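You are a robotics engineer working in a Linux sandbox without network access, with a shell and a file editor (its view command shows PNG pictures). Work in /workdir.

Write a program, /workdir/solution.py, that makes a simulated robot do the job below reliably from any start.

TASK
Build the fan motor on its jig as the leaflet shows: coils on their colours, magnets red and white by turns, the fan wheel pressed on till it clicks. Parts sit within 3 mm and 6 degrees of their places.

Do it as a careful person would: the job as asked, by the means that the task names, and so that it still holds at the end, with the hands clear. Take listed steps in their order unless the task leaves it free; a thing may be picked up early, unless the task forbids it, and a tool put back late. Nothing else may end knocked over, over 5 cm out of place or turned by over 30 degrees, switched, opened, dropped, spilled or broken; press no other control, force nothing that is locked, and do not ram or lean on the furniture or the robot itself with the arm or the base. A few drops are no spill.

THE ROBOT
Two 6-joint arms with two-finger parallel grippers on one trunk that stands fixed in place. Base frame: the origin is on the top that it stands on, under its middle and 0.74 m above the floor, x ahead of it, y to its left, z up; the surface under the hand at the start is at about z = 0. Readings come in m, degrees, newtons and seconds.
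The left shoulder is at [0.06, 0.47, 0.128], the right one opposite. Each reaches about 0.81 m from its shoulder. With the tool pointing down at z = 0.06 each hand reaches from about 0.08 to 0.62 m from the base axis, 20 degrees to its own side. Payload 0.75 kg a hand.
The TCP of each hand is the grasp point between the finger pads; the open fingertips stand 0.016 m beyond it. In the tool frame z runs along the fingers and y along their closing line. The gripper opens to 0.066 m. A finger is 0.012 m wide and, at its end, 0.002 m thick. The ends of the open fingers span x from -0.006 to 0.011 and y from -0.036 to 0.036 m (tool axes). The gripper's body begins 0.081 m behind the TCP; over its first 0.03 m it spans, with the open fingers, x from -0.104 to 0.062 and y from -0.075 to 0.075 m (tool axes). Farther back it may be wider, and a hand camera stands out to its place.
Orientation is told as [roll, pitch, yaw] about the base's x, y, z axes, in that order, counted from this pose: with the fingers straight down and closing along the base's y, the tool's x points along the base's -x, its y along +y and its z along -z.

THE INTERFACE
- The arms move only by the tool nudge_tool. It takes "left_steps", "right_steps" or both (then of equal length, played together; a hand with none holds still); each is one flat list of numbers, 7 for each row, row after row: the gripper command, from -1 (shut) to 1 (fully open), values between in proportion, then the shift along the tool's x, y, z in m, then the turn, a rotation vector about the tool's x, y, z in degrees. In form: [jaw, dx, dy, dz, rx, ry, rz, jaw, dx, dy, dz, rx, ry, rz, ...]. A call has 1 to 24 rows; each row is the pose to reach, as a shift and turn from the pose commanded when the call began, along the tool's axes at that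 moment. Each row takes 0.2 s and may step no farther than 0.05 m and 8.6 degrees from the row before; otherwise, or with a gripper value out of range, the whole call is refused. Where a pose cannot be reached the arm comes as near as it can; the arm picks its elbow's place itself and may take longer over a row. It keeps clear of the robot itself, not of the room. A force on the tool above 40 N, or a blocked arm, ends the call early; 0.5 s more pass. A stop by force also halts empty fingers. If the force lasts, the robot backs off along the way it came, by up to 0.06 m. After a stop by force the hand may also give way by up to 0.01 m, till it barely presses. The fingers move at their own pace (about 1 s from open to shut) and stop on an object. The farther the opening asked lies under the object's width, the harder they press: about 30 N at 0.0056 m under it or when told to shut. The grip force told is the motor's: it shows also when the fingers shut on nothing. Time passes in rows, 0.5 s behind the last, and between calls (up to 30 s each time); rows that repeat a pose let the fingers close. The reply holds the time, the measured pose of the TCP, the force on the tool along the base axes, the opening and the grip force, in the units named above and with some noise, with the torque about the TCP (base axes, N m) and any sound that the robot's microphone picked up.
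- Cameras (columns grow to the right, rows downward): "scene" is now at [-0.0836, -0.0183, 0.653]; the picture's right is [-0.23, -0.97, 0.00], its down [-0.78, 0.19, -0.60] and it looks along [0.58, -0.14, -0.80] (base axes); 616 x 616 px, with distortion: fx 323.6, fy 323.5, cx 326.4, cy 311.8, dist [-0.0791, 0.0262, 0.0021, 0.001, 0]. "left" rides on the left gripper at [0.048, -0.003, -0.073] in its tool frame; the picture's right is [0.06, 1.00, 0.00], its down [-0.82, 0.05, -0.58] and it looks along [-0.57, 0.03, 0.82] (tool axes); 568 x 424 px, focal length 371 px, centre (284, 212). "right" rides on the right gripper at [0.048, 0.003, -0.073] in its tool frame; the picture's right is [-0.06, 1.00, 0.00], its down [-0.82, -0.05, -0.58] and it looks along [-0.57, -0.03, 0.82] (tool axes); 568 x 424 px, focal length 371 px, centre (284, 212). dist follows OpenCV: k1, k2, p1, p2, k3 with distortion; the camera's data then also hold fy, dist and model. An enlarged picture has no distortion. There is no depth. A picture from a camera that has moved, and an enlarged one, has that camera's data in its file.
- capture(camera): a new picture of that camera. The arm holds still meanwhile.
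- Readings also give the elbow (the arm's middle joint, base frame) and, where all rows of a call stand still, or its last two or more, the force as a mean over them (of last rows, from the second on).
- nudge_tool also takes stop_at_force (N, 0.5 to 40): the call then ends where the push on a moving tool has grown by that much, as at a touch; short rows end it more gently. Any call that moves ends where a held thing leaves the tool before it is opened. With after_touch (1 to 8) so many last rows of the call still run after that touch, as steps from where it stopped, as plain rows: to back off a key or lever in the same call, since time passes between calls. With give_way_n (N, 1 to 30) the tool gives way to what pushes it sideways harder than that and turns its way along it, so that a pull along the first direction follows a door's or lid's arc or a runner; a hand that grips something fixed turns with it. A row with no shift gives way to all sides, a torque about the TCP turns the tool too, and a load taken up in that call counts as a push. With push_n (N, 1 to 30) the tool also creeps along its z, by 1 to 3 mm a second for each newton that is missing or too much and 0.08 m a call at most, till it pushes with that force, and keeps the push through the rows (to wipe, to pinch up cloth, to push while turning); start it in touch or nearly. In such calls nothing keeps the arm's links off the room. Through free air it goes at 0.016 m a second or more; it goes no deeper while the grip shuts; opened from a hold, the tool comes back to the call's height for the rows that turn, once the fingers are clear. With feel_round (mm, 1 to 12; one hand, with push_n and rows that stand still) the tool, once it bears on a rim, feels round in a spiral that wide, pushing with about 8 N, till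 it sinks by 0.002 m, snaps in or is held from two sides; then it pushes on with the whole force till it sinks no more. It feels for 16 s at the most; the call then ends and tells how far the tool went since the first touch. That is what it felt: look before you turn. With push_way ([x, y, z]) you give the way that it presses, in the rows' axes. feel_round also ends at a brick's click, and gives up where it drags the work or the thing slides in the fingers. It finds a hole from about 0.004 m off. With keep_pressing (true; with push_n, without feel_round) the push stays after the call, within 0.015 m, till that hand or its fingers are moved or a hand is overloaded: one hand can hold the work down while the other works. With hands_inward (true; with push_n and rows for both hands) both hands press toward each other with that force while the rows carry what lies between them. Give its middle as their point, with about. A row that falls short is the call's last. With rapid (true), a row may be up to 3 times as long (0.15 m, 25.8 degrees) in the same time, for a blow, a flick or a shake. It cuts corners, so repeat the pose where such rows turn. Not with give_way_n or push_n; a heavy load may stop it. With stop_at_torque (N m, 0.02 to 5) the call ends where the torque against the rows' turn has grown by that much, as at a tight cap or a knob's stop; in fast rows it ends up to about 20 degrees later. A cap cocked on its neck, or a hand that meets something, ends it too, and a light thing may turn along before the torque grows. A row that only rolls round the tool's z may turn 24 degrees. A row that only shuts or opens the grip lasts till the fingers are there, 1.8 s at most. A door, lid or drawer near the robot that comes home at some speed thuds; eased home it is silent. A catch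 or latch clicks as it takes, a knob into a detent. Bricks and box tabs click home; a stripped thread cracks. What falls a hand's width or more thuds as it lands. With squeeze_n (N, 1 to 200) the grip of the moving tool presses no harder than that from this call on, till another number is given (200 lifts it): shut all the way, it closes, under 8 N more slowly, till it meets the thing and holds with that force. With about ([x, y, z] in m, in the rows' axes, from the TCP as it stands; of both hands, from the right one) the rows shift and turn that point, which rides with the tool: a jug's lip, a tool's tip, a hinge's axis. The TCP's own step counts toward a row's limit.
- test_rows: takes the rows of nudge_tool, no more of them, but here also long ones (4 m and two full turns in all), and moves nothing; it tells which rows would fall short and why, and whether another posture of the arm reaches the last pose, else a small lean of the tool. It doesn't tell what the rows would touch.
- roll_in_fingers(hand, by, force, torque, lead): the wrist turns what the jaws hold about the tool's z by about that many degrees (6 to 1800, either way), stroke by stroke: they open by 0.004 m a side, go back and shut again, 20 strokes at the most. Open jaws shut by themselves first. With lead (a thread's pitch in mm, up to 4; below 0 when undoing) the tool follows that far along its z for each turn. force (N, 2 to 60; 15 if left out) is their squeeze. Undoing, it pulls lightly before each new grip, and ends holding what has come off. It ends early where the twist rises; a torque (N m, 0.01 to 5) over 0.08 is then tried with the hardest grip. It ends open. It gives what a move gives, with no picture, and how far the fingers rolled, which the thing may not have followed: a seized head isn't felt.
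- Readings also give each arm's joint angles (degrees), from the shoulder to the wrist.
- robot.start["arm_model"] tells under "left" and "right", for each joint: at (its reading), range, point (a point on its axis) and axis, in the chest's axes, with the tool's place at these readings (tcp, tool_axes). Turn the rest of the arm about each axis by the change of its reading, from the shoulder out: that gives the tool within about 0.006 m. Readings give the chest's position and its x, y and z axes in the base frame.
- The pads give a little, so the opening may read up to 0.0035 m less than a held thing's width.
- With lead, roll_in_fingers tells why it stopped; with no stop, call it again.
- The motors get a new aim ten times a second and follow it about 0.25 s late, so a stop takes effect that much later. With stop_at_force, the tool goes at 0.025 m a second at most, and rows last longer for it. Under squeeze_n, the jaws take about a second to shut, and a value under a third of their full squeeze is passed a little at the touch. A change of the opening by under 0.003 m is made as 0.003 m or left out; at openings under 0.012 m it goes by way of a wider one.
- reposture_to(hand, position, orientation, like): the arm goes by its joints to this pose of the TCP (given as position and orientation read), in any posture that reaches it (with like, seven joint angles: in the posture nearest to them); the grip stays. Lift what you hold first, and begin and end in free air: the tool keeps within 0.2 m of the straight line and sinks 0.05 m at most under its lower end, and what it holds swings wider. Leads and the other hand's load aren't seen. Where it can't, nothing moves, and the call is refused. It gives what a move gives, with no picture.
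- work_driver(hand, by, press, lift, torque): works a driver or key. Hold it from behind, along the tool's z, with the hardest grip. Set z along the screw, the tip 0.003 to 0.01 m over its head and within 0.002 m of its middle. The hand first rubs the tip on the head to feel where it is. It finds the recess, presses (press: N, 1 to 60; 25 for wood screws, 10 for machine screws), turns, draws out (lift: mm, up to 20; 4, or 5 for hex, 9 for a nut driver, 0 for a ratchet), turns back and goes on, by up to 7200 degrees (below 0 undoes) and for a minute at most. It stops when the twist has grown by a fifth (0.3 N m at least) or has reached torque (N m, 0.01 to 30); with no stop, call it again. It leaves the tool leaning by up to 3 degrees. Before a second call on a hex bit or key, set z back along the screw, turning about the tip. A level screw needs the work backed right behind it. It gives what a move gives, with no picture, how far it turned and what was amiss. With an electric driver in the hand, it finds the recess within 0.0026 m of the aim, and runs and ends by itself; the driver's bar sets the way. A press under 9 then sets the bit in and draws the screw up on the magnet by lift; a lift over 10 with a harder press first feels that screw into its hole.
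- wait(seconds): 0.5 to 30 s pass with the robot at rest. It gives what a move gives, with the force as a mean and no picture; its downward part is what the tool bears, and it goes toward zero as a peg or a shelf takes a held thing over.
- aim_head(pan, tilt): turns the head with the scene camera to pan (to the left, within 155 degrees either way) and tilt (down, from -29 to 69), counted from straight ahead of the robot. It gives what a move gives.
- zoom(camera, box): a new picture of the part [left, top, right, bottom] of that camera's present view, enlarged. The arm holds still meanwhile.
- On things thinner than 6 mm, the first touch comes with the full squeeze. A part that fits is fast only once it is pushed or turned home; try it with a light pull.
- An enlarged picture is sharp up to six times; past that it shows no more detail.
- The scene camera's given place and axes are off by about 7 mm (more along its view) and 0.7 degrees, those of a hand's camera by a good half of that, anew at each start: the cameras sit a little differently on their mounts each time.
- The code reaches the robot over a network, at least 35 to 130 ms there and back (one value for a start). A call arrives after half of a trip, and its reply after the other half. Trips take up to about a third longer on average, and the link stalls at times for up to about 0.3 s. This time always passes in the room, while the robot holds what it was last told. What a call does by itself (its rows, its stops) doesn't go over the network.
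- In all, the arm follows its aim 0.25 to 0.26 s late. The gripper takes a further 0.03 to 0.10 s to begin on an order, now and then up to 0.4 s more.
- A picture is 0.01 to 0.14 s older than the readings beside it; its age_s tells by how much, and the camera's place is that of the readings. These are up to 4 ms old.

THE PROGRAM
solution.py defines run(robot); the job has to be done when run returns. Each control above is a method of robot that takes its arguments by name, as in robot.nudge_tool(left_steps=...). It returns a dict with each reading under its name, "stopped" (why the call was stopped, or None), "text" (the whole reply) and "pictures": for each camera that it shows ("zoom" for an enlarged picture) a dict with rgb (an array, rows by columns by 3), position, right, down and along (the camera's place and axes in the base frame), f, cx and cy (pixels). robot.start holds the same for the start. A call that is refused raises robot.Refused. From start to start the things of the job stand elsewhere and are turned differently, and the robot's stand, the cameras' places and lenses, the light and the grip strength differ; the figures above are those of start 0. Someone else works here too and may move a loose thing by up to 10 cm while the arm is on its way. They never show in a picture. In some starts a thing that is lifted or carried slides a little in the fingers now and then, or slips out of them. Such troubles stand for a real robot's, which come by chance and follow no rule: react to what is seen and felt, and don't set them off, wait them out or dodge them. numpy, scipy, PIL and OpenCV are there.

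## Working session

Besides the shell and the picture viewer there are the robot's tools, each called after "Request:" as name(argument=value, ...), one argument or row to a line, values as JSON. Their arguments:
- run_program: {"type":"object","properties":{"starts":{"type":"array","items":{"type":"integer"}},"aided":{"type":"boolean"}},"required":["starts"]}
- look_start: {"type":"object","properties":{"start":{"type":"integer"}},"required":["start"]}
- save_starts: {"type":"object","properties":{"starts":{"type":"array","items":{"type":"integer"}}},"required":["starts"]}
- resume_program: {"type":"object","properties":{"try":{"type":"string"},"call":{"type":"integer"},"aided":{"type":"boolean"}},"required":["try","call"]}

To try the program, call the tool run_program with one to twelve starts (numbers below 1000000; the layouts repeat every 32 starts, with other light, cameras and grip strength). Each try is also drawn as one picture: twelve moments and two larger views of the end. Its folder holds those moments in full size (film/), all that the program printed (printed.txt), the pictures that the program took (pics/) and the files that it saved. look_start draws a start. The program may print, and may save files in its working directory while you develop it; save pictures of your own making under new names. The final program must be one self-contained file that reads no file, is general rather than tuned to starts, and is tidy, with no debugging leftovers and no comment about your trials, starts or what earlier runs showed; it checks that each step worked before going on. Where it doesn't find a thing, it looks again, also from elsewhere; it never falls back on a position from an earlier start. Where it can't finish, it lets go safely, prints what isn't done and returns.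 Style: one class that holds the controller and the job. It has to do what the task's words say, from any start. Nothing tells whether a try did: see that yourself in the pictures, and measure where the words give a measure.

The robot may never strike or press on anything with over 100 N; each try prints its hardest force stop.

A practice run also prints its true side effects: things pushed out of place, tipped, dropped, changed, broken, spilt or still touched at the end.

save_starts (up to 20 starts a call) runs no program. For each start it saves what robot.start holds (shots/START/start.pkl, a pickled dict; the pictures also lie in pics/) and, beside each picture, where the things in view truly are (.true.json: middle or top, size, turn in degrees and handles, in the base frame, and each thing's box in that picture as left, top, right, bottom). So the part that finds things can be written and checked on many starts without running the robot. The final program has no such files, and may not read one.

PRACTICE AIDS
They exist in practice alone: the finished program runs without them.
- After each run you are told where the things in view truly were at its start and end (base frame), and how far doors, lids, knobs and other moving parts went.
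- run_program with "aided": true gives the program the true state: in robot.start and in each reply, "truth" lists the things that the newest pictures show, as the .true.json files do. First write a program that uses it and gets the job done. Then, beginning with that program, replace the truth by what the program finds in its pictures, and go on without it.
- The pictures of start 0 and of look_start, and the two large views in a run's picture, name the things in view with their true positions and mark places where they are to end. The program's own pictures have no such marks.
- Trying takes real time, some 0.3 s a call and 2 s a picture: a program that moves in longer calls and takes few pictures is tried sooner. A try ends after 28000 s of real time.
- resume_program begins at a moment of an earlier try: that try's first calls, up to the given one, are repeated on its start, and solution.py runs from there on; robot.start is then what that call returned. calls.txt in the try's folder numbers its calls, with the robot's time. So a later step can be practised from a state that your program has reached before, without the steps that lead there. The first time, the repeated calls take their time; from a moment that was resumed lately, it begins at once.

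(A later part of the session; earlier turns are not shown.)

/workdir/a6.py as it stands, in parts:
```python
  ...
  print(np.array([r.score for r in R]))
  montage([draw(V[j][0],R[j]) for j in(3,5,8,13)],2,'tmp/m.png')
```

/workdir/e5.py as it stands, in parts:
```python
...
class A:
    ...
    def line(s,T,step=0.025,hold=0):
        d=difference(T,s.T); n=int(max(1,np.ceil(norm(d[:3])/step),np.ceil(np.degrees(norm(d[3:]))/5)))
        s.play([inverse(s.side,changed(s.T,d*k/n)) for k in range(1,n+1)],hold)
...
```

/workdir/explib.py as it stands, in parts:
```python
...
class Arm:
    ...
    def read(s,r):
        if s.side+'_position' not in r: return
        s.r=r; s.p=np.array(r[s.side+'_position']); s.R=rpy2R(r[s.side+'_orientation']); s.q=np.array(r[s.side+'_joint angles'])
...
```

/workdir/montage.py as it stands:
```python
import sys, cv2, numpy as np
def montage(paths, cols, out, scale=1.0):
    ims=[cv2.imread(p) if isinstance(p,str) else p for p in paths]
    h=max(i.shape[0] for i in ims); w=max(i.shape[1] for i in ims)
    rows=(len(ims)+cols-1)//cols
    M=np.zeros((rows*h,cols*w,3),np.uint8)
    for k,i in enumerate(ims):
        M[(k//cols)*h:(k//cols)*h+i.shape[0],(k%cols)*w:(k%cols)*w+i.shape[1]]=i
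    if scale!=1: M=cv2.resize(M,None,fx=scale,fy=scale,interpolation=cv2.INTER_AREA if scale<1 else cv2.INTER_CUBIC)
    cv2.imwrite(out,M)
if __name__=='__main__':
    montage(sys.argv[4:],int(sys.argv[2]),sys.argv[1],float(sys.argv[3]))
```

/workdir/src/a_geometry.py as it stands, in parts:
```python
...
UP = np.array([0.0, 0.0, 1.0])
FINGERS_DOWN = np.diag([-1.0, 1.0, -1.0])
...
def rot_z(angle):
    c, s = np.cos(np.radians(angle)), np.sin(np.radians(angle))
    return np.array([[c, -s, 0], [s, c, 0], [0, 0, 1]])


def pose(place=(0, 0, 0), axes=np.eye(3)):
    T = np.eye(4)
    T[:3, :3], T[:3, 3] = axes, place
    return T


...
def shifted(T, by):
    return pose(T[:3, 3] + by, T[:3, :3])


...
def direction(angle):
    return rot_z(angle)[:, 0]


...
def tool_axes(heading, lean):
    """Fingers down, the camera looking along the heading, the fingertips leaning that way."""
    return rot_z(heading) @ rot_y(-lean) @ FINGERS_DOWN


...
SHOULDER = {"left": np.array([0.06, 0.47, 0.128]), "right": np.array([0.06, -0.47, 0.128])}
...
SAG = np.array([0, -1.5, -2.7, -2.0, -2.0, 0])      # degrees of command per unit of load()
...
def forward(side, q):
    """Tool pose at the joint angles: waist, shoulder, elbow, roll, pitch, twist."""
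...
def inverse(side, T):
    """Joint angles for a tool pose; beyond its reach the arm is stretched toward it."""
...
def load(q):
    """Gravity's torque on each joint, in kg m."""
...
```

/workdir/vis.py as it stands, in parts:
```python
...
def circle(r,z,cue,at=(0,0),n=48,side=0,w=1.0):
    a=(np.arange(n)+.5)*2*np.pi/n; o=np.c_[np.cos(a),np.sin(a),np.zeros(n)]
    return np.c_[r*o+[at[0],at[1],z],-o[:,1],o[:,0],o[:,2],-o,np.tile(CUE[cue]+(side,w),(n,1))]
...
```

View /workdir/start0/pics/000_scene.png

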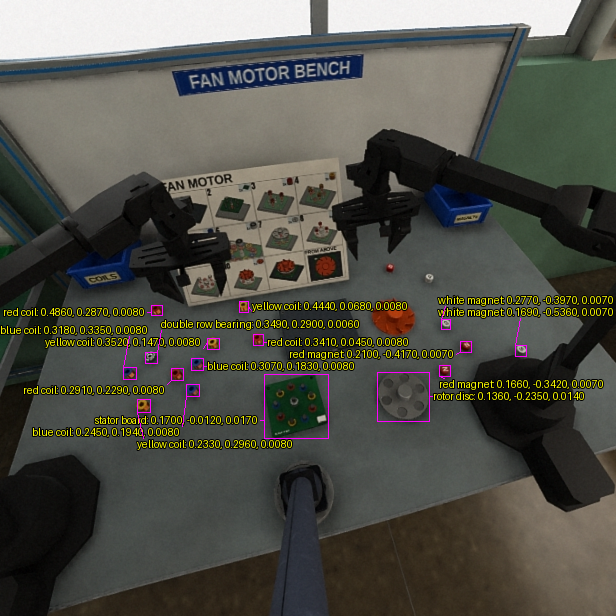

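```bash
cd /workdir && cat > a9.py <<'EOF'
import pickle,numpy as np
exec(open('src/a_geometry.py').read())
np.set_printoptions(suppress=True,linewidth=220,precision=2,floatmode='fixed',sign=' ')
L=pickle.load(open('runs/009_start7/log.pkl','rb'))
for i,e in enumerate(L[:48]):
    u=e['qc']-SAG*load(e['q'])
    p=L[i-1] if i else e
    print(i,e['hold'],len(e['qs']),'|',' | '.join('%5.2f %5.2f %5.2f'%(e['qc'][j]-p['qc'][j],e['q'][j]-e['q0'][j],u[j]-e['q'][j]) for j in range(6)))
EOF
python3 a9.py
```

```text
0 0 2 |  0.00  0.03 -0.14 |  0.00  6.51  0.87 |  0.00 -8.11 -0.83 |  0.00  0.25  0.07 |  0.00 -0.10  0.23 |  0.00  0.47  0.17
1 0 1 | -0.20 -0.02 -0.31 |  0.61  0.46  1.01 |  2.99  2.14  0.02 | -0.31 -0.30  0.05 | -2.80 -2.90  0.33 | -0.63 -0.03 -0.42
2 0 1 |  0.04 -0.01 -0.27 |  0.11  0.39  0.74 | -1.31 -0.66 -0.62 |  0.31  0.32  0.04 |  0.46  0.58  0.21 | -0.06 -0.11 -0.38
3 0 1 |  0.04 -0.01 -0.22 | -1.66  0.02 -0.94 |  1.06 -0.09  0.53 | -0.20  0.00 -0.16 | -0.19  0.27 -0.25 |  0.37 -0.01 -0.00
4 0 1 |  0.08 -0.01 -0.12 | -0.13 -0.07 -1.00 |  0.17  0.09  0.60 | -0.06 -0.19 -0.03 | -0.22 -0.22 -0.26 |  0.09 -0.06  0.14
5 0 1 |  0.14  0.03 -0.01 | -0.08  0.06 -1.14 |  0.11 -0.13  0.85 |  0.20  0.19 -0.02 | -0.09  0.17 -0.52 |  0.13  0.07  0.20
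6 0 1 | -0.24 -0.01 -0.24 | -0.04 -0.15 -1.02 |  0.43  0.33  0.95 | -0.17  0.00 -0.20 | -0.52 -0.78 -0.25 | -0.26 -0.01 -0.04
7 0 1 |  0.08 -0.09 -0.06 |  1.86 -0.05  0.89 |  0.38  0.92  0.40 | -0.06 -0.08 -0.18 | -0.24 -0.67  0.18 |  0.12 -0.17  0.25
8 0 1 |  0.43  0.06  0.32 |  0.19  0.51  0.57 | -1.21 -0.60 -0.22 |  0.01 -0.01 -0.16 |  0.19  0.58 -0.21 |  0.17  0.06  0.36
9 0 2 | -1.13 -0.49 -0.33 | -7.84 -6.54 -0.80 |  3.69  3.06  0.43 |  0.21  0.08 -0.03 |  3.36  2.78  0.37 | -1.12 -0.50 -0.26
10 1 1 |  0.11 -0.00 -0.21 |  2.26  0.93  0.55 |  1.92  1.29  1.05 | -0.11 -0.21  0.07 | -2.60 -1.81 -0.42 |  0.66  0.05  0.35
11 1 1 |  0.03 -0.01 -0.17 | -1.65 -0.47 -0.64 |  0.32  1.12  0.24 |  0.17  0.18  0.06 | -0.21 -0.85  0.22 | -0.09  0.14  0.12
12 1 1 |  0.05  0.00 -0.12 |  1.61  0.07  0.90 | -1.26 -0.36 -0.66 | -0.05 -0.20  0.21 |  0.53  0.39  0.35 | -0.52 -0.04 -0.37
13 1 1 | -0.04 -0.05 -0.11 |  0.14  0.17  0.87 | -0.14 -0.10 -0.69 |  0.15  0.41 -0.05 |  0.06  0.13  0.28 | -0.04 -0.07 -0.34
14 1 1 |  0.39  0.03  0.24 | -0.00  0.28  0.58 | -0.08 -0.70 -0.07 | -0.31 -0.20 -0.16 | -0.25  0.42 -0.38 |  0.25 -0.01 -0.08
15 1 1 | -0.22 -0.01  0.03 | -1.48 -0.12 -0.78 |  1.42  0.87  0.48 |  0.10  0.01 -0.07 | -0.61 -1.05  0.06 |  0.09 -0.01  0.02
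16 1 1 |  0.10  0.01  0.13 |  1.44  0.05  0.60 |  0.23  0.19  0.53 | -0.02  0.09 -0.17 | -0.16 -0.04 -0.07 |  0.13  0.08  0.07
17 1 1 | -0.08 -0.01  0.06 |  0.14  0.01  0.73 |  0.27  0.27  0.52 | -0.09 -0.28  0.02 | -0.35 -0.48  0.07 | -0.47 -0.12 -0.28
18 0 1 |  1.43  1.33  0.16 |  1.85  1.96  0.65 | -6.35 -5.50 -0.32 |  0.04  0.03  0.03 |  4.04  4.04  0.07 |  1.87  1.20  0.39
19 0 1 | -0.65 -0.15 -0.35 |  0.46  0.58  0.54 |  2.84  1.55  0.97 | -0.06 -0.04  0.01 | -2.83 -2.42 -0.33 |  0.02  0.27  0.15
20 0 1 |  0.27 -0.02 -0.05 | -1.47 -0.00 -0.94 |  0.27  0.56  0.67 |  0.07  0.02  0.06 | -0.19 -0.56  0.04 | -0.69 -0.12 -0.42
21 0 1 |  0.18  0.01  0.11 | -0.08 -0.14 -0.88 | -1.03 -0.09 -0.27 | -0.02 -0.00  0.04 |  0.36  0.33  0.07 | -0.05  0.01 -0.48
22 0 1 | -0.08 -0.00  0.03 |  0.79 -0.02 -0.07 |  0.15 -0.02 -0.10 |  0.00  0.01  0.03 | -0.22 -0.16  0.01 | -0.06 -0.10 -0.43
23 0 1 |  0.01 -0.02  0.06 |  0.44  0.02  0.35 |  0.22 -0.05  0.17 | -0.02 -0.08  0.09 |  0.19  0.33 -0.13 |  0.43 -0.09  0.10
24 0 1 |  0.11  0.01  0.15 |  0.28  0.00  0.63 |  0.84  0.63  0.37 |  0.07  0.09  0.08 | -0.57 -0.84  0.14 |  0.21  0.08  0.22
25 0 1 | -0.06 -0.03  0.12 |  0.13  0.09  0.67 | -0.79  0.04 -0.45 | -0.07  0.21 -0.21 | -0.22 -0.13  0.05 | -0.14 -0.09  0.17
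26 0 1 |  0.10  0.01  0.22 |  0.12  0.13  0.67 |  1.05  0.18  0.41 | -0.15 -0.21 -0.15 | -0.30 -0.31  0.06 |  0.15  0.07  0.25
27 0 1 |  0.87  1.02  0.07 |  0.39  0.15  0.91 | -3.13 -1.98 -0.73 | -0.12 -0.41  0.14 |  2.00  1.94  0.12 |  0.88  0.83  0.30
28 1 1 | -0.59 -0.22 -0.31 |  0.75  0.75  0.92 |  2.65  1.59  0.32 |  0.27  0.47 -0.07 | -2.60 -2.55  0.06 |  0.04  0.14  0.20
29 1 1 |  0.51 -0.05  0.25 |  0.06  0.07  0.91 | -0.97  0.15 -0.80 | -0.20 -0.20 -0.06 |  0.15 -0.12  0.34 | -0.69  0.02 -0.50
30 1 1 |  0.07  0.02  0.31 | -0.14  0.09  0.68 | -0.14 -0.58 -0.35 |  0.09  0.17 -0.15 |  0.11  0.39  0.06 | -0.05 -0.53 -0.02
31 1 1 |  0.06  0.08  0.28 | -1.48  0.00 -0.81 |  1.11  0.23  0.53 | -0.13 -0.22 -0.05 | -0.26 -0.23  0.03 |  0.77  0.15  0.60
32 1 1 | -0.12  0.03  0.13 | -0.03 -0.03 -0.80 |  0.09  0.12  0.50 |  0.16  0.04  0.07 |  0.10  0.41 -0.28 |  0.18  0.51  0.26
33 1 1 | -0.26  0.02 -0.15 |  1.70  0.01  0.89 |  0.25  0.61  0.14 | -0.02 -0.02  0.07 | -0.59 -1.21  0.34 | -0.67  0.03 -0.43
34 1 1 | -0.12 -0.03 -0.24 |  0.14  0.49  0.54 | -0.80 -0.41 -0.25 |  0.03  0.08  0.02 |  0.08  0.42 -0.00 | -0.15 -0.46 -0.13
35 1 1 |  0.23 -0.02  0.00 | -1.66 -0.24 -0.88 |  1.10  0.24  0.62 | -0.12  0.05 -0.15 | -0.55 -0.59  0.05 |  0.68  0.26  0.29
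36 0 2 | -1.63 -1.57 -0.05 |  3.85  2.07  0.92 | -12.23 -10.77 -0.84 |  0.31  0.22 -0.06 |  9.39  8.89  0.54 | -1.97 -1.52 -0.16
37 0 1 |  0.62  0.08  0.48 |  0.43  0.68  0.67 |  3.08  1.52  0.72 | -0.19 -0.11 -0.13 | -2.71 -2.20  0.03 |  0.53  0.10  0.27
38 0 1 |  0.09  0.18  0.39 | -1.68  0.11 -1.12 |  0.19 -0.04  0.96 |  0.08 -0.10  0.04 | -0.04  0.33 -0.34 | -0.48  0.01 -0.22
39 0 1 | -0.46 -0.00 -0.07 | -0.16 -0.28 -1.00 |  0.22  0.37  0.80 |  0.08  0.03  0.10 | -0.24 -0.40 -0.19 | -0.02 -0.21 -0.04
40 0 1 |  0.01 -0.00 -0.06 |  1.25 -0.17  0.41 | -0.87  0.14 -0.21 |  0.05  0.09  0.05 |  0.20  0.02 -0.01 |  0.51  0.07  0.40
41 0 1 |  0.02  0.01 -0.05 |  0.45  0.12  0.74 | -0.43 -0.23 -0.41 | -0.12 -0.02 -0.05 | -0.13 -0.09 -0.05 |  0.05  0.11  0.34
42 0 1 | -0.05  0.04 -0.13 |  0.09  0.07  0.76 |  1.60  0.72  0.47 |  0.04 -0.11  0.10 | -0.41 -0.59  0.12 | -0.42  0.06 -0.15
43 0 1 | -0.06 -0.01 -0.18 |  0.08  0.09  0.75 | -1.03 -0.12 -0.45 |  0.10  0.10  0.09 | -0.12 -0.07  0.07 | -0.07 -0.03 -0.19
44 0 1 | -0.03 -0.03 -0.18 |  0.04  0.16  0.63 |  1.41  0.61  0.35 | -0.06  0.21 -0.18 | -0.37 -0.36  0.06 | -0.03 -0.08 -0.13
45 0 1 | -0.23 -0.14 -0.26 |  6.21  2.19  0.67 | -12.18 -3.85 -0.20 |  0.03  0.01 -0.04 | -14.38 -0.54 -0.09 | -0.22 -0.22 -0.13
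46 0 1 | -0.05 -0.19 -0.12 |  0.25  0.39  0.53 |  3.46  2.52  0.74 | -0.02  0.11 -0.18 | -2.73 -3.01  0.19 |  0.31 -0.05  0.24
47 0 1 |  0.61  0.12  0.37 | -1.71 -0.03 -1.15 |  0.13  0.37  0.50 | -0.11 -0.25 -0.04 |  0.43  0.46  0.16 |  0.16  0.15  0.24
```

```bash
cd /workdir && cat > a10.py <<'EOF'
import pickle,numpy as np,cv2
exec(open('src/a_geometry.py').read())
from montage import montage
L=pickle.load(open('runs/009_start7/log.pkl','rb'))
def plot(xs,ys,cs,xr,yr,title):
    im=np.full((300,420,3),255,np.uint8)
    f=lambda x,y:(int((x-xr[0])/(xr[1]-xr[0])*400+10),int(290-(y-yr[0])/(yr[1]-yr[0])*280))
    cv2.line(im,f(xr[0],0),f(xr[1],0),(180,180,180)); 
    if xr[0]<0<xr[1]: cv2.line(im,f(0,yr[0]),f(0,yr[1]),(180,180,180))
    for x,y,c in zip(xs,ys,cs): cv2.circle(im,f(x,y),2,c,-1)
    cv2.putText(im,title+' x%.1f..%.1f y%.1f'%(xr[0],xr[1],yr[1]),(5,14),0,.45,(0,0,0))
    return im
ims=[]
for j in (0,1,2,4):
    S=L[:90]
    u=np.array([(e['qc']-SAG*load(e['q'])-e['q'])[j] for e in S]); mv=np.array([(e['q']-e['q0'])[j] for e in S]); q=np.array([e['q'][j] for e in S])
    cs=[(0,0,255) if m>.08 else (255,0,0) if m<-.08 else (150,150,150) for m in mv]
    ims.append(plot(np.clip(mv,-2,2),u,cs,(-2,2),(-1.3,1.3),'j%d u vs move'%j))
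    ims.append(plot(q[:45],u[:45],cs[:45],(q[:45].min(),q[:45].max()),(-1.3,1.3),'j%d u vs q'%j))
    ims.append(plot(q[45:],u[45:],cs[45:],(q[45:].min(),q[45:].max()),(-1.3,1.3),'j%d u vs q'%j))
montage(ims,3,'tmp/m.png')
EOF
rm -f tmp/m.png; python3 a10.py
```

```text
(no output)
```

View /workdir/tmp/m.png

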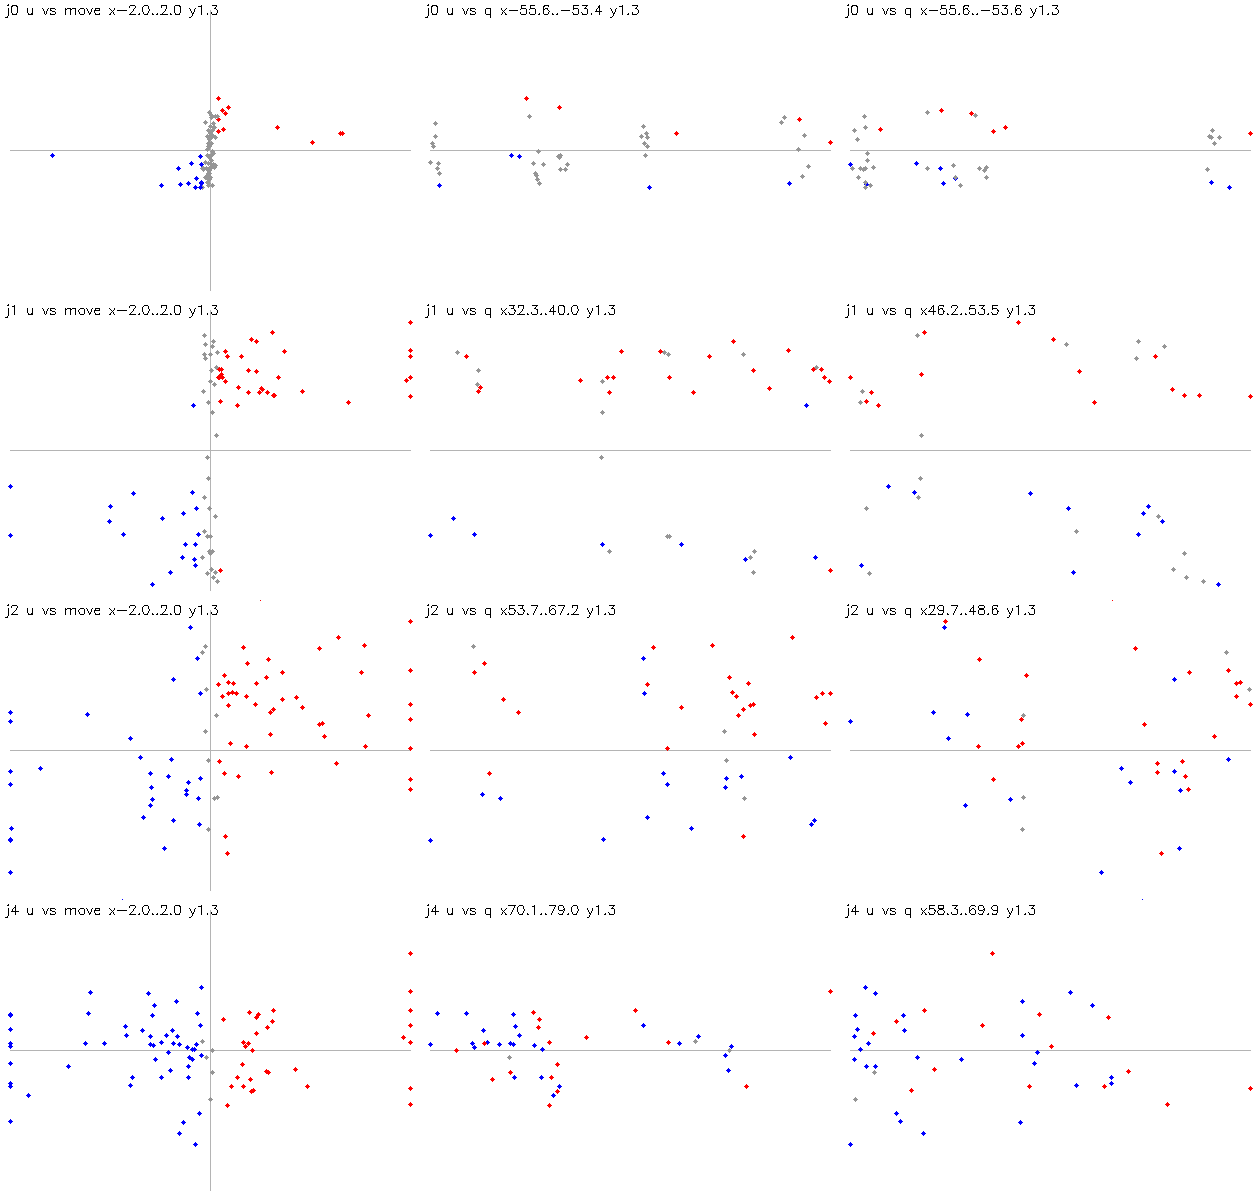

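```bash
cd /workdir && cat kin.py | head -30; cat > a11.py <<'EOF'
import pickle,numpy as np
exec(open('src/a_geometry.py').read())
np.set_printoptions(suppress=True,linewidth=220,precision=2,floatmode='fixed',sign=' ')
L=pickle.load(open('runs/009_start7/log.pkl','rb'))
print(L[3]['r'])
for i,e in enumerate(L[:24]):
    j=np.array(e['r']['left_joint angles'])
    print(i,j,e['q'],e['qc'],e['r']['left_orientation'],e['r']['left_position'])
EOF
python3 a11.py
```

```text
import numpy as np
from scipy.spatial.transform import Rotation as Rot
UPPER,BEND,FORE,HAND=0.30585,np.radians(11.227),0.3,0.19974
TOOL=np.array([[0,0,1.],[0,1,0],[-1,0,0]])
def rx(a): c,s=np.cos(a),np.sin(a); return np.array([[1,0,0],[0,c,-s],[0,s,c]])
def ry(a): c,s=np.cos(a),np.sin(a); return np.array([[c,0,s],[0,1,0],[-s,0,c]])
def rz(a): c,s=np.cos(a),np.sin(a); return np.array([[c,-s,0],[s,c,0],[0,0,1]])
def forward(sh,q):
    q=np.radians(q); W=rz(q[0]); F=W@ry(q[1]+q[2]-np.pi/2)
    R=F@rx(q[3])@ry(q[4])@rx(q[5])@TOOL
    T=np.eye(4); T[:3,:3]=R
    T[:3,3]=sh+W@ry(q[1]+BEND)[:,2]*UPPER+F[:,0]*FORE+R[:,2]*HAND
    return T
def inverse(sh,T):
    w=T[:3,3]-T[:3,2]*HAND-sh; r=np.hypot(w[0],w[1]); d=np.linalg.norm(w)
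    c=(d*d-UPPER**2-FORE**2)/(2*UPPER*FORE)
    if abs(c)>1: return None
    bend=np.arccos(c); up=np.arctan2(r,w[2])-np.arctan2(FORE*np.sin(bend),UPPER+FORE*c)
    q=[np.arctan2(w[1],w[0]),up-BEND,bend+BEND]
    M=(rz(q[0])@ry(q[1]+q[2]-np.pi/2)).T@T[:3,:3]@TOOL.T
    return np.degrees(q+[np.arctan2(M[1,0],-M[2,0]),np.arccos(np.clip(M[0,0],-1,1)),np.arctan2(M[0,1],M[0,2])])
SH=dict(left=np.array([.06,.47,.128]),right=np.array([.06,-.47,.128]))
def joints(r,side):
    q=np.array(r[side+'_joint angles'])[[0,1,3,4,5,6]]
    return q*([-1,1,1,-1,1,-1] if side=='left' else 1)
{'stopped': None, 'text': "clock: 5.0\nleft_position: [0.379, 0.0144, 0.0783]\nleft_orientation: [0.1, -7.7, -55.0]\nleft_force: [3.1, -4.1, -0.5]\nleft_ft_torque: [-0.02, -0.01, -0.02]\nleft_finger_gap: 0.0661\nleft_gripper_force: 0.1\nleft_joint angles: [55.0, 38.5, 0.0, 60.9, -0.1, 72.9, 0.0]\nleft_elbow: [0.1941, 0.2792, 0.3259]\nright_position: [0.3946, -0.4697, 0.2021]\nright_orientation: [0.0, 1.1, 0.3]\nright_force: [-1.4, 0.2, -0.6]\nright_ft_torque: [-0.02, -0.06, 0.04]\nright_finger_gap: 0.0661\nright_gripper_force: 0.0\nright_joint angles: [0.0, -3.7, 0.0, 99.3, 0.0, 85.6, -0.3]\nright_elbow: [0.1001, -0.4701, 0.431]\nleft joints allow a turn about the tool's z of: [170.0, -170.0]\nchest position: [0.0, 0.0, 0.1279]\nchest axes: [[1.0, 0.0, 0.0], [0.0, 1.0, 0.0], [0.0, 0.0, 1.0]]\nhead pan, tilt: [4.8, 68.8]", 'clock': 5.0, 'left_position': [0.379, 0.0144, 0.0783], 'left_orientation': [0.1, -7.7, -55.0], 'left_force': [3.1, -4.1, -0.5], 'left_ft_torque': [-0.02, -0.01, -0.02], 'left_finger_gap': 0.0661, 'left_gripper_force': 0.1, 'left_joint angles': [55.0, 38.5, 0.0, 60.9, -0.1, 72.9, 0.0], 'left_elbow': [0.1941, 0.2792, 0.3259], 'right_position': [0.3946, -0.4697, 0.2021], 'right_orientation':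 [0.0, 1.1, 0.3], 'right_force': [-1.4, 0.2, -0.6], 'right_ft_torque': [-0.02, -0.06, 0.04], 'right_finger_gap': 0.0661, 'right_gripper_force': 0.0, 'right_joint angles': [0.0, -3.7, 0.0, 99.3, 0.0, 85.6, -0.3], 'right_elbow': [0.1001, -0.4701, 0.431], "left joints allow a turn about the tool's z of": [170.0, -170.0], 'chest position': [0.0, 0.0, 0.1279], 'chest axes': [[1.0, 0.0, 0.0], [0.0, 1.0, 0.0], [0.0, 0.0, 1.0]], 'head pan, tilt': [4.8, 68.8], 'pictures': {}}
0 [55.00 37.70  0.00 59.50 -0.10 74.90 -0.10] [-55.00  37.67  59.54   0.09  74.89   0.08] [-55.13  37.40  57.84   0.16  75.10   0.25] [0.1, -7.9, -55.1] [0.3789, 0.0151, 0.0936]
1 [55.00 38.20  0.00 61.60  0.20 72.10 -0.10] [-55.02  38.13  61.68  -0.21  71.99   0.05] [-55.33  38.00  60.83  -0.16  72.30  -0.38] [-0.2, -8.2, -55.0] [0.3783, 0.0139, 0.0784]
2 [55.00 38.50  0.00 61.00 -0.10 72.60  0.00] [-55.03  38.52  61.01   0.11  72.57  -0.06] [-55.30  38.12  59.52   0.15  72.76  -0.44] [0.1, -7.9, -55.0] [0.3794, 0.014, 0.0781]
3 [55.00 38.50  0.00 60.90 -0.10 72.90  0.00] [-55.04  38.54  60.92   0.11  72.84  -0.07] [-55.25  36.45  60.58  -0.05  72.57  -0.07] [0.1, -7.7, -55.0] [0.379, 0.0144, 0.0783]
4 [ 55.00  38.50   0.00  60.90   0.10  72.70   0.00] [-55.05  38.47  61.01  -0.08  72.62  -0.13] [-55.18  36.33  60.75  -0.11  72.35   0.01] [-0.1, -7.9, -54.9] [0.3786, 0.0136, 0.0786]
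5 [55.00 38.50  0.00 60.90 -0.10 72.80  0.00] [-55.02  38.52  60.88   0.11  72.80  -0.06] [-55.03  36.24  60.86   0.09  72.26   0.15] [0.1, -7.8, -55.0] [0.3793, 0.0142, 0.0787]
6 [55.10 38.30  0.00 61.30 -0.20 72.00  0.10] [-55.04  38.37  61.21   0.11  72.02  -0.07] [-55.27  36.20  61.30  -0.08  71.74  -0.11] [0.1, -8.4, -55.0] [0.38, 0.013, 0.0787]
7 [ 55.10  38.30   0.00  62.10   0.00  71.40   0.10] [-55.13  38.32  62.14   0.03  71.34  -0.24] [-55.19  38.06  61.67  -0.15  71.50   0.01] [0.0, -8.2, -54.9] [0.3781, 0.0137, 0.0743]
8 [ 55.10  38.80   0.00  61.50   0.00  72.00   0.10] [-55.07  38.83  61.54   0.02  71.93  -0.18] [-54.76  38.25  60.46  -0.14  71.70   0.18] [0.0, -7.7, -54.9] [0.3786, 0.0139, 0.0724]
9 [55.60 32.30  0.00 64.60 -0.10 74.70  0.60] [-55.56  32.29  64.60   0.10  74.71  -0.68] [-55.89  30.41  64.15   0.07  75.06  -0.95] [0.0, -8.4, -54.9] [0.3643, 0.0268, 0.1162]
10 [ 55.60  33.20   0.00  65.90   0.10  72.90   0.50] [-55.57  33.22  65.89  -0.11  72.89  -0.63] [-55.78  32.67  66.07  -0.04  72.46  -0.28] [-0.2, -8.0, -54.9] [0.364, 0.0259, 0.1011]
11 [55.60 32.80  0.00 66.90 -0.10 72.20  0.50] [-55.57  32.74  67.01   0.07  72.05  -0.49] [-55.75  31.02  66.39   0.13  72.24  -0.37] [0.0, -8.2, -55.1] [0.3635, 0.0276, 0.0996]
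12 [ 55.60  32.80   0.00  66.70   0.10  72.40   0.50] [-55.57  32.81  66.65  -0.13  72.44  -0.53] [-55.69  32.63  65.13   0.08  72.77  -0.90] [-0.2, -8.1, -55.0] [0.3631, 0.0271, 0.1008]
13 [55.60 33.10  0.00 66.40 -0.30 72.70  0.50] [-55.62  32.99  66.54   0.28  72.57  -0.60] [-55.73  32.76  64.99   0.23  72.83  -0.94] [0.2, -7.9, -55.1] [0.3638, 0.0277, 0.0997]
14 [55.60 33.30  0.00 65.80 -0.10 73.10  0.50] [-55.59  33.27  65.84   0.08  72.99  -0.61] [-55.34  32.76  64.91  -0.08  72.58  -0.69] [0.0, -7.9, -55.0] [0.3643, 0.0263, 0.1008]
15 [ 55.60  33.20   0.00  66.70   0.00  72.00   0.50] [-55.60  33.15  66.71   0.09  71.94  -0.62] [-55.56  31.28  66.33   0.02  71.97  -0.60] [0.0, -8.2, -55.0] [0.3642, 0.0263, 0.0975]
16 [55.60 33.20  0.00 66.90 -0.20 71.90  0.50] [-55.59  33.20  66.90   0.18  71.90  -0.54] [-55.46  32.72  66.56   0.00  71.81  -0.47] [0.1, -8.0, -55.1] [0.3641, 0.0271, 0.096]
17 [ 55.60  33.20   0.00  67.10   0.10  71.50   0.60] [-55.60  33.22  67.17  -0.11  71.42  -0.66] [-55.55  32.86  66.83  -0.08  71.47  -0.94] [-0.2, -8.2, -54.9] [0.3635, 0.0261, 0.0946]
18 [54.30 35.20  0.00 61.70  0.00 75.50 -0.50] [-54.27  35.18  61.67  -0.07  75.45   0.54] [-54.12  34.71  60.48  -0.04  75.51   0.93] [0.0, -7.7, -54.8] [0.3787, 0.0265, 0.1052]
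19 [54.40 35.80  0.00 63.20  0.10 73.10 -0.90] [-54.42  35.75  63.21  -0.11  73.03   0.81] [-54.77  35.17  63.31  -0.10  72.68   0.95] [0.0, -8.0, -55.2] [0.3784, 0.0243, 0.0921]
20 [54.50 35.80  0.00 63.70  0.10 72.50 -0.70] [-54.44  35.75  63.78  -0.10  72.47   0.68] [-54.50  33.70  63.58  -0.04  72.49   0.26] [0.0, -8.0, -55.1] [0.378, 0.0246, 0.0892]
21 [54.50 35.60  0.00 63.60  0.10 72.90 -0.70] [-54.43  35.61  63.69  -0.10  72.80   0.69] [-54.32  33.62  62.55  -0.06  72.85   0.22] [0.0, -7.9, -55.1] [0.3777, 0.0252, 0.0909]
22 [54.50 35.60  0.00 63.60  0.10 72.70 -0.60] [-54.43  35.59  63.67  -0.08  72.64   0.59] [-54.40  34.40  62.70  -0.06  72.63   0.16] [0.0, -8.1, -55.0] [0.3781, 0.0247, 0.0913]
23 [54.50 35.60  0.00 63.60  0.20 73.00 -0.60] [-54.45  35.61  63.62  -0.17  72.97   0.50] [-54.39  34.85  62.92  -0.08  72.82   0.59] [-0.1, -7.8, -54.9] [0.3772, 0.0252, 0.0912]
```

```bash
cd /workdir && cat > e6.py <<'EOF'
import pickle
def readpose(r,side): return pose(r[side+'_position'],Rotation.from_euler('xyz',r[side+'_orientation'],degrees=True).as_matrix()@FINGERS_DOWN)
LOG=[]
class A:
    def __init__(s,robot,side): s.robot=robot; s.side=side
    def upd(s,r): s.T=readpose(r,s.side); s.q=inverse(s.side,s.T)
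    def repo(s,T):
        r=s.robot.reposture_to(hand=s.side,position=list(T[:3,3]),orientation=list(Rotation.from_matrix(T[:3,:3]@FINGERS_DOWN).as_euler('xyz',degrees=True))); s.cmd=T; s.upd(r)
    def go(s,T,tag):
        D=inv(s.cmd)@T
        r=s.robot.nudge_tool(**{s.side+'_steps':[float(x) for x in [1.0,*D[:3,3],*Rotation.from_matrix(D[:3,:3]).as_rotvec(degrees=True)]]}); s.cmd=T; s.upd(r)
        LOG.append(dict(tag=tag,qc=inverse(s.side,T),cmd=T,T=s.T,q=s.q,r={k:v for k,v in r.items() if k!='truth'}))
def run(robot):
    side='left'; a=A(robot,side); h=-55
    P=SHOULDER[side]*[1,1,0]+.55*direction(h)+[0,0,.12]
    a.repo(pose(P,tool_axes(h,8)))
    for k in range(6): a.go(a.cmd,'zero')
    for j,step,n in ((4,.1,15),(3,.1,10),(0,.1,15),(2,.15,25),(1,.15,25)):
        for sg in(1,-1):
            for k in range(n):
                q=inverse(side,a.cmd); q[j]+=sg*step; a.go(forward(side,q),'j%d'%j)
    for d,tag in ((direction(h)*.0004,'r'),(UP*-.0006,'z')):
        for sg in(1,-1):
            for k in range(25): a.go(shifted(a.cmd,sg*d),tag)
    pickle.dump(LOG,open('log.pkl','wb'))
EOF
cat src/a_geometry.py e6.py > solution.py
```

```text
(no output)
```

Request:
run_program(
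  starts=[7],
  aided=true,
)

```text
start 7: the program ran to its end; ended at 225 s after 287 calls; force stops 0; side effects: none; picture: runs/010_start7/film.png
truly, at the start (base frame, m): stator board middle [0.133, 0.114, 0.017], turned 161.0 degrees; red coil middle [0.241, 0.243, 0.008], turned -54.0 degrees; yellow coil middle [0.336, 0.342, 0.008], turned -54.0 degrees; blue coil middle [0.498, 0.357, 0.008], turned -89.0 degrees; red coil middle [0.427, 0.404, 0.008], turned -58.0 degrees; yellow coil middle [0.323, 0.425, 0.008], turned 100.0 degrees; blue coil middle [0.306, 0.285, 0.008], turned -59.0 degrees; red coil middle [0.23, 0.434, 0.008], turned -115.0 degrees; yellow coil middle [0.345, 0.471, 0.008], turned -103.0 degrees; blue coil middle [0.437, 0.452, 0.008], turned 120.0 degrees; double row bearing middle [0.44, 0.573, 0.006], turned 101.0 degrees; rotor disc middle [0.198, -0.061, 0.014], turned 105.0 degrees; red magnet middle [0.065, -0.163, 0.007], turned 130.0 degrees; white magnet middle [0.171, -0.35, 0.007], turned -171.0 degrees; red magnet middle [0.269, -0.189, 0.007], turned -109.0 degrees; white magnet middle [0.31, -0.322, 0.007], turned -166.0 degrees
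truly, at the end (base frame, m): stator board middle [0.133, 0.114, 0.017], turned 161.0 degrees; red coil middle [0.241, 0.243, 0.008], turned -54.0 degrees; yellow coil middle [0.336, 0.342, 0.008], turned -54.0 degrees; blue coil middle [0.498, 0.357, 0.008], turned -89.0 degrees; red coil middle [0.427, 0.404, 0.008], turned -58.0 degrees; yellow coil middle [0.323, 0.425, 0.008], turned 100.0 degrees; blue coil middle [0.306, 0.285, 0.008], turned -59.0 degrees; red coil middle [0.23, 0.434, 0.008], turned -115.0 degrees; yellow coil middle [0.345, 0.471, 0.008], turned -103.0 degrees; blue coil middle [0.437, 0.452, 0.008], turned 120.0 degrees; double row bearing middle [0.44, 0.573, 0.006], turned 101.0 degrees; rotor disc middle [0.198, -0.061, 0.014], turned 105.0 degrees; red magnet middle [0.065, -0.163, 0.007], turned 130.0 degrees; white magnet middle [0.171, -0.35, 0.007], turned -171.0 degrees; red magnet middle [0.269, -0.189, 0.007], turned -109.0 degrees; white magnet middle [0.31, -0.322, 0.007], turned -166.0 degrees
```

```bash
cd /workdir && cat > plot.py <<'EOF'
import numpy as np,cv2
from montage import montage
COL=[(0,0,255),(0,150,0),(255,0,0),(0,160,220),(200,0,200),(90,90,90)]
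def plot(series,title='',yr=None,w=620,h=240):
    im=np.full((h,w,3),255,np.uint8); n=max(len(s) for s in series)
    lo,hi=yr or (min(min(s) for s in series),max(max(s) for s in series)); hi=max(hi,lo+1e-6)
    f=lambda i,y:(int(i/max(n-1,1)*(w-20)+10),int(h-10-(y-lo)/(hi-lo)*(h-30)))
    if lo<0<hi: cv2.line(im,f(0,0),f(n-1,0),(200,200,200))
    for s,c in zip(series,COL):
        P=np.array([f(i,y) for i,y in enumerate(s)]); cv2.polylines(im,[P],False,c)
        for p in P: cv2.circle(im,tuple(map(int,p)),2,c,-1)
    cv2.putText(im,title+' %.2f..%.2f'%(lo,hi),(5,14),0,.45,(0,0,0)); return im
EOF
cat > a12.py <<'EOF'
import pickle
exec(open('src/a_geometry.py').read())
from plot import *
L=pickle.load(open('runs/010_start7/log.pkl','rb'))
ims=[]
for tag in('zero','j4','j3','j0','j2','j1','r','z'):
    S=[e for e in L if e['tag']==tag]; q=np.array([e['q'] for e in S]); qc=np.array([e['qc'] for e in S]); q-=q[0]; qc-=qc[0]
    j=int(tag[1]) if tag[0]=='j' else 2
    ims.append(plot([q[:,k] for k in range(5)]+[qc[:,j]],tag+' R waist G sh B elb O roll M pitch'))
montage(ims,2,'tmp/m.png')
EOF
rm -f tmp/m.png; python3 a12.py
```

```text
(no output)
```

View /workdir/tmp/m.png

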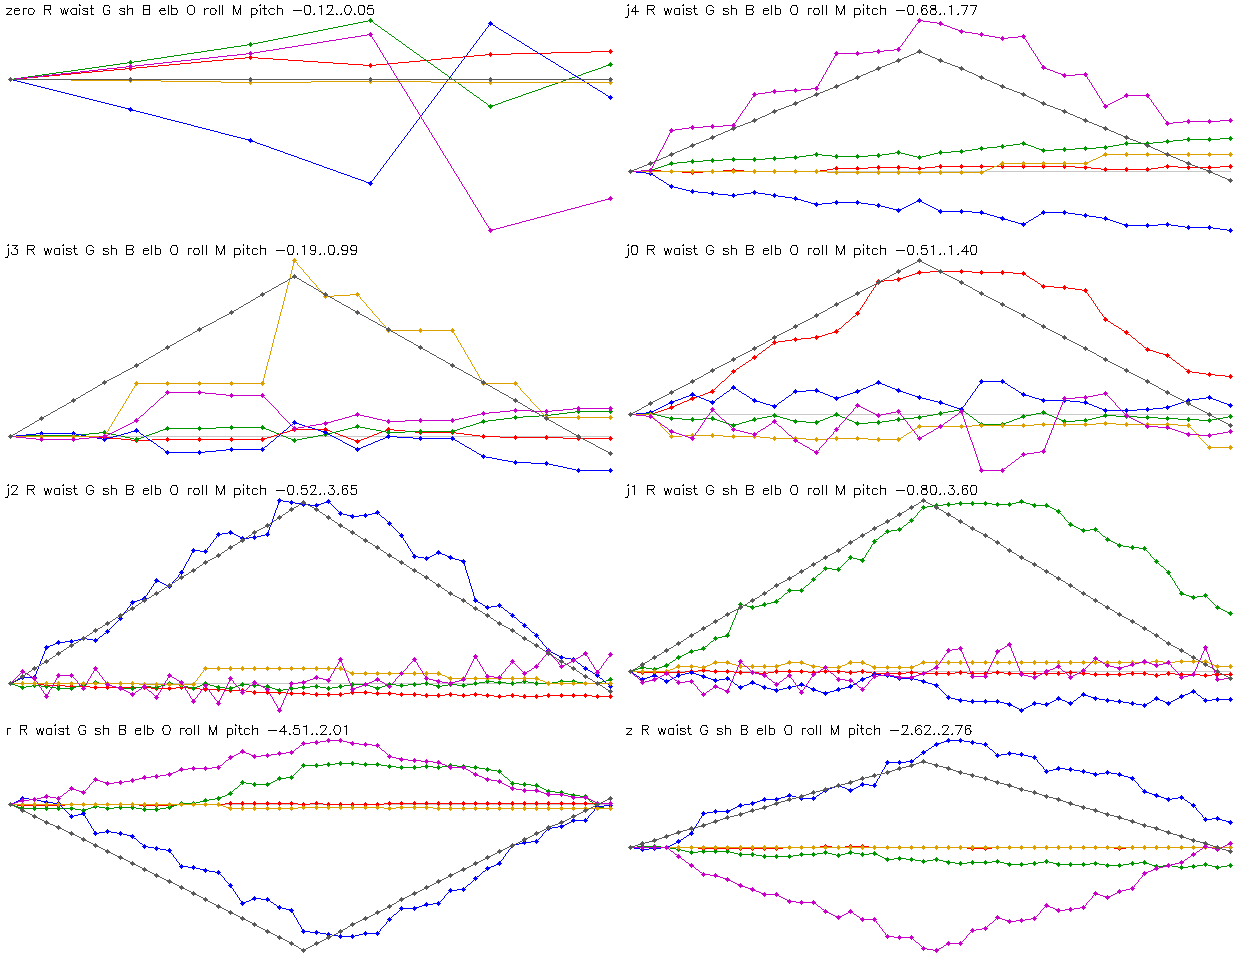

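```bash
cd /workdir && cat > a13.py <<'EOF'
import pickle,itertools
exec(open('src/a_geometry.py').read())
from plot import *
L=pickle.load(open('runs/010_start7/log.pkl','rb'))
q=np.array([e['q'] for e in L])
def qc(dec,odec=None):
    out=[]
    for e in L:
        T=e['cmd'].copy()
        if dec: T[:3,3]=np.round(T[:3,3],dec)
        if odec is not None:
            eul=np.round(Rotation.from_matrix(T[:3,:3]@FINGERS_DOWN).as_euler('xyz',degrees=True),odec)
            T[:3,:3]=Rotation.from_euler('xyz',eul,degrees=True).as_matrix()@FINGERS_DOWN
        out.append(inverse('left',T))
    return np.array(out)
for dec,odec in((0,None),(3,None),(3,1),(3,0),(4,0)):
    c=qc(dec,odec); print(dec,odec,np.diff(c-q,axis=0).std(0).round(3),(c-q).std(0).round(3))
c=qc(3); c0=qc(0)
montage([plot([q[a:b,j]-q[a,j],c[a:b,j]-q[a,j],c0[a:b,j]-q[a,j]],'j%d'%j,w=1240) for j,a,b in((4,0,140),(3,0,140),(2,0,140),(4,140,286))],1,'tmp/m.png')
EOF
rm -f tmp/m.png; python3 a13.py
```

```text
0 None [0.03  0.09  0.148 0.058 0.199 0.026] [0.111 0.523 0.37  0.106 0.208 0.072]
3 None [0.053 0.133 0.232 0.058 0.219 0.052] [0.118 0.526 0.394 0.107 0.219 0.081]
3 1 [0.053 0.13  0.227 0.058 0.228 0.053] [0.118 0.526 0.39  0.107 0.222 0.081]
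3 0 [0.063 0.241 0.454 0.089 0.465 0.138] [0.122 0.546 0.509 0.135 0.416 0.144]
4 0 [0.043 0.211 0.39  0.088 0.438 0.126] [0.115 0.543 0.478 0.134 0.397 0.137]
```

View /workdir/tmp/m.png

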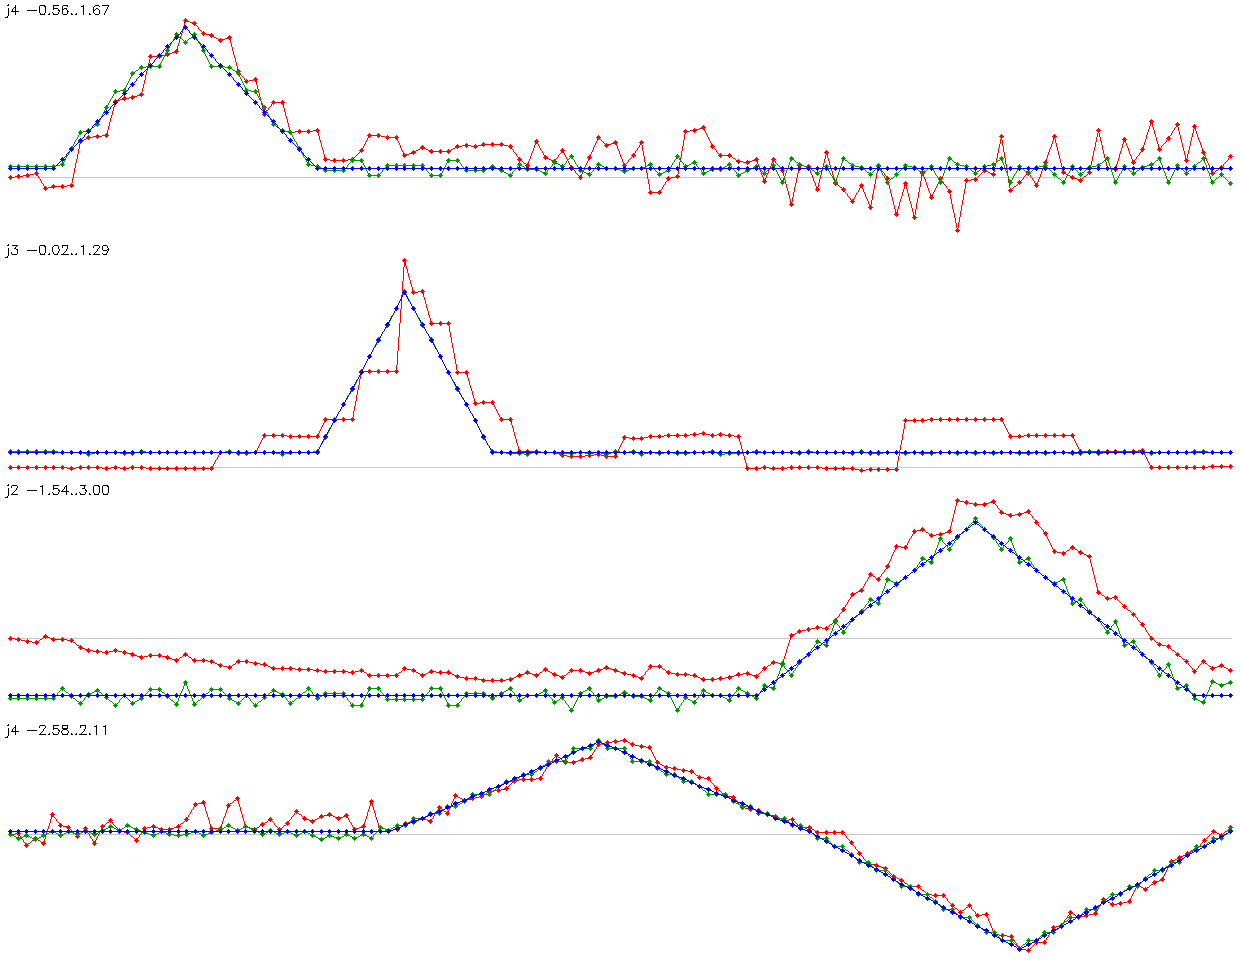

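```bash
cd /workdir && python3 - <<'EOF'
s=open('e6.py').read()
s=s.replace("""        D=inv(s.cmd)@T
        r=s.robot.nudge_tool(**{s.side+'_steps':[float(x) for x in [1.0,*D[:3,3],*Rotation.from_matrix(D[:3,:3]).as_rotvec(degrees=True)]]})""",
"""        rows=[]
        for tw in(2,0):
            D=inv(s.cmd)@T@pose(axes=rot_z(tw)); rows+=[1.0,*D[:3,3],*Rotation.from_matrix(D[:3,:3]).as_rotvec(degrees=True)]
        r=s.robot.nudge_tool(**{s.side+'_steps':[float(x) for x in rows]})""")
open('e7.py','w').write(s)
EOF
cat src/a_geometry.py e7.py > solution.py
```

```text
(no output)
```

Request:
run_program(
  starts=[7],
  aided=true,
)

```text
start 7: the program ran to its end; ended at 285 s after 287 calls; force stops 0; side effects: none; picture: runs/011_start7/film.png
truly, at the start (base frame, m): stator board middle [0.133, 0.114, 0.017], turned 161.0 degrees; red coil middle [0.241, 0.243, 0.008], turned -54.0 degrees; yellow coil middle [0.336, 0.342, 0.008], turned -54.0 degrees; blue coil middle [0.498, 0.357, 0.008], turned -89.0 degrees; red coil middle [0.427, 0.404, 0.008], turned -58.0 degrees; yellow coil middle [0.323, 0.425, 0.008], turned 100.0 degrees; blue coil middle [0.306, 0.285, 0.008], turned -59.0 degrees; red coil middle [0.23, 0.434, 0.008], turned -115.0 degrees; yellow coil middle [0.345, 0.471, 0.008], turned -103.0 degrees; blue coil middle [0.437, 0.452, 0.008], turned 120.0 degrees; double row bearing middle [0.44, 0.573, 0.006], turned 101.0 degrees; rotor disc middle [0.198, -0.061, 0.014], turned 105.0 degrees; red magnet middle [0.065, -0.163, 0.007], turned 130.0 degrees; white magnet middle [0.171, -0.35, 0.007], turned -171.0 degrees; red magnet middle [0.269, -0.189, 0.007], turned -109.0 degrees; white magnet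 middle [0.31, -0.322, 0.007], turned -166.0 degrees
truly, at the end (base frame, m): stator board middle [0.133, 0.114, 0.017], turned 161.0 degrees; red coil middle [0.241, 0.243, 0.008], turned -54.0 degrees; yellow coil middle [0.336, 0.342, 0.008], turned -54.0 degrees; blue coil middle [0.498, 0.357, 0.008], turned -89.0 degrees; red coil middle [0.427, 0.404, 0.008], turned -58.0 degrees; yellow coil middle [0.323, 0.425, 0.008], turned 100.0 degrees; blue coil middle [0.306, 0.285, 0.008], turned -59.0 degrees; red coil middle [0.23, 0.434, 0.008], turned -115.0 degrees; yellow coil middle [0.345, 0.471, 0.008], turned -103.0 degrees; blue coil middle [0.437, 0.452, 0.008], turned 120.0 degrees; double row bearing middle [0.44, 0.573, 0.006], turned 101.0 degrees; rotor disc middle [0.198, -0.061, 0.014], turned 105.0 degrees; red magnet middle [0.065, -0.163, 0.007], turned 130.0 degrees; white magnet middle [0.171, -0.35, 0.007], turned -171.0 degrees; red magnet middle [0.269, -0.189, 0.007], turned -109.0 degrees; white magnet middle [0.31, -0.322, 0.007], turned -166.0 degrees
```

```bash
cd /workdir && rm -f tmp/m.png; sed -i 's#runs/010_start7#runs/011_start7#' a12.py && python3 a12.py
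```

```text
(no output)
```

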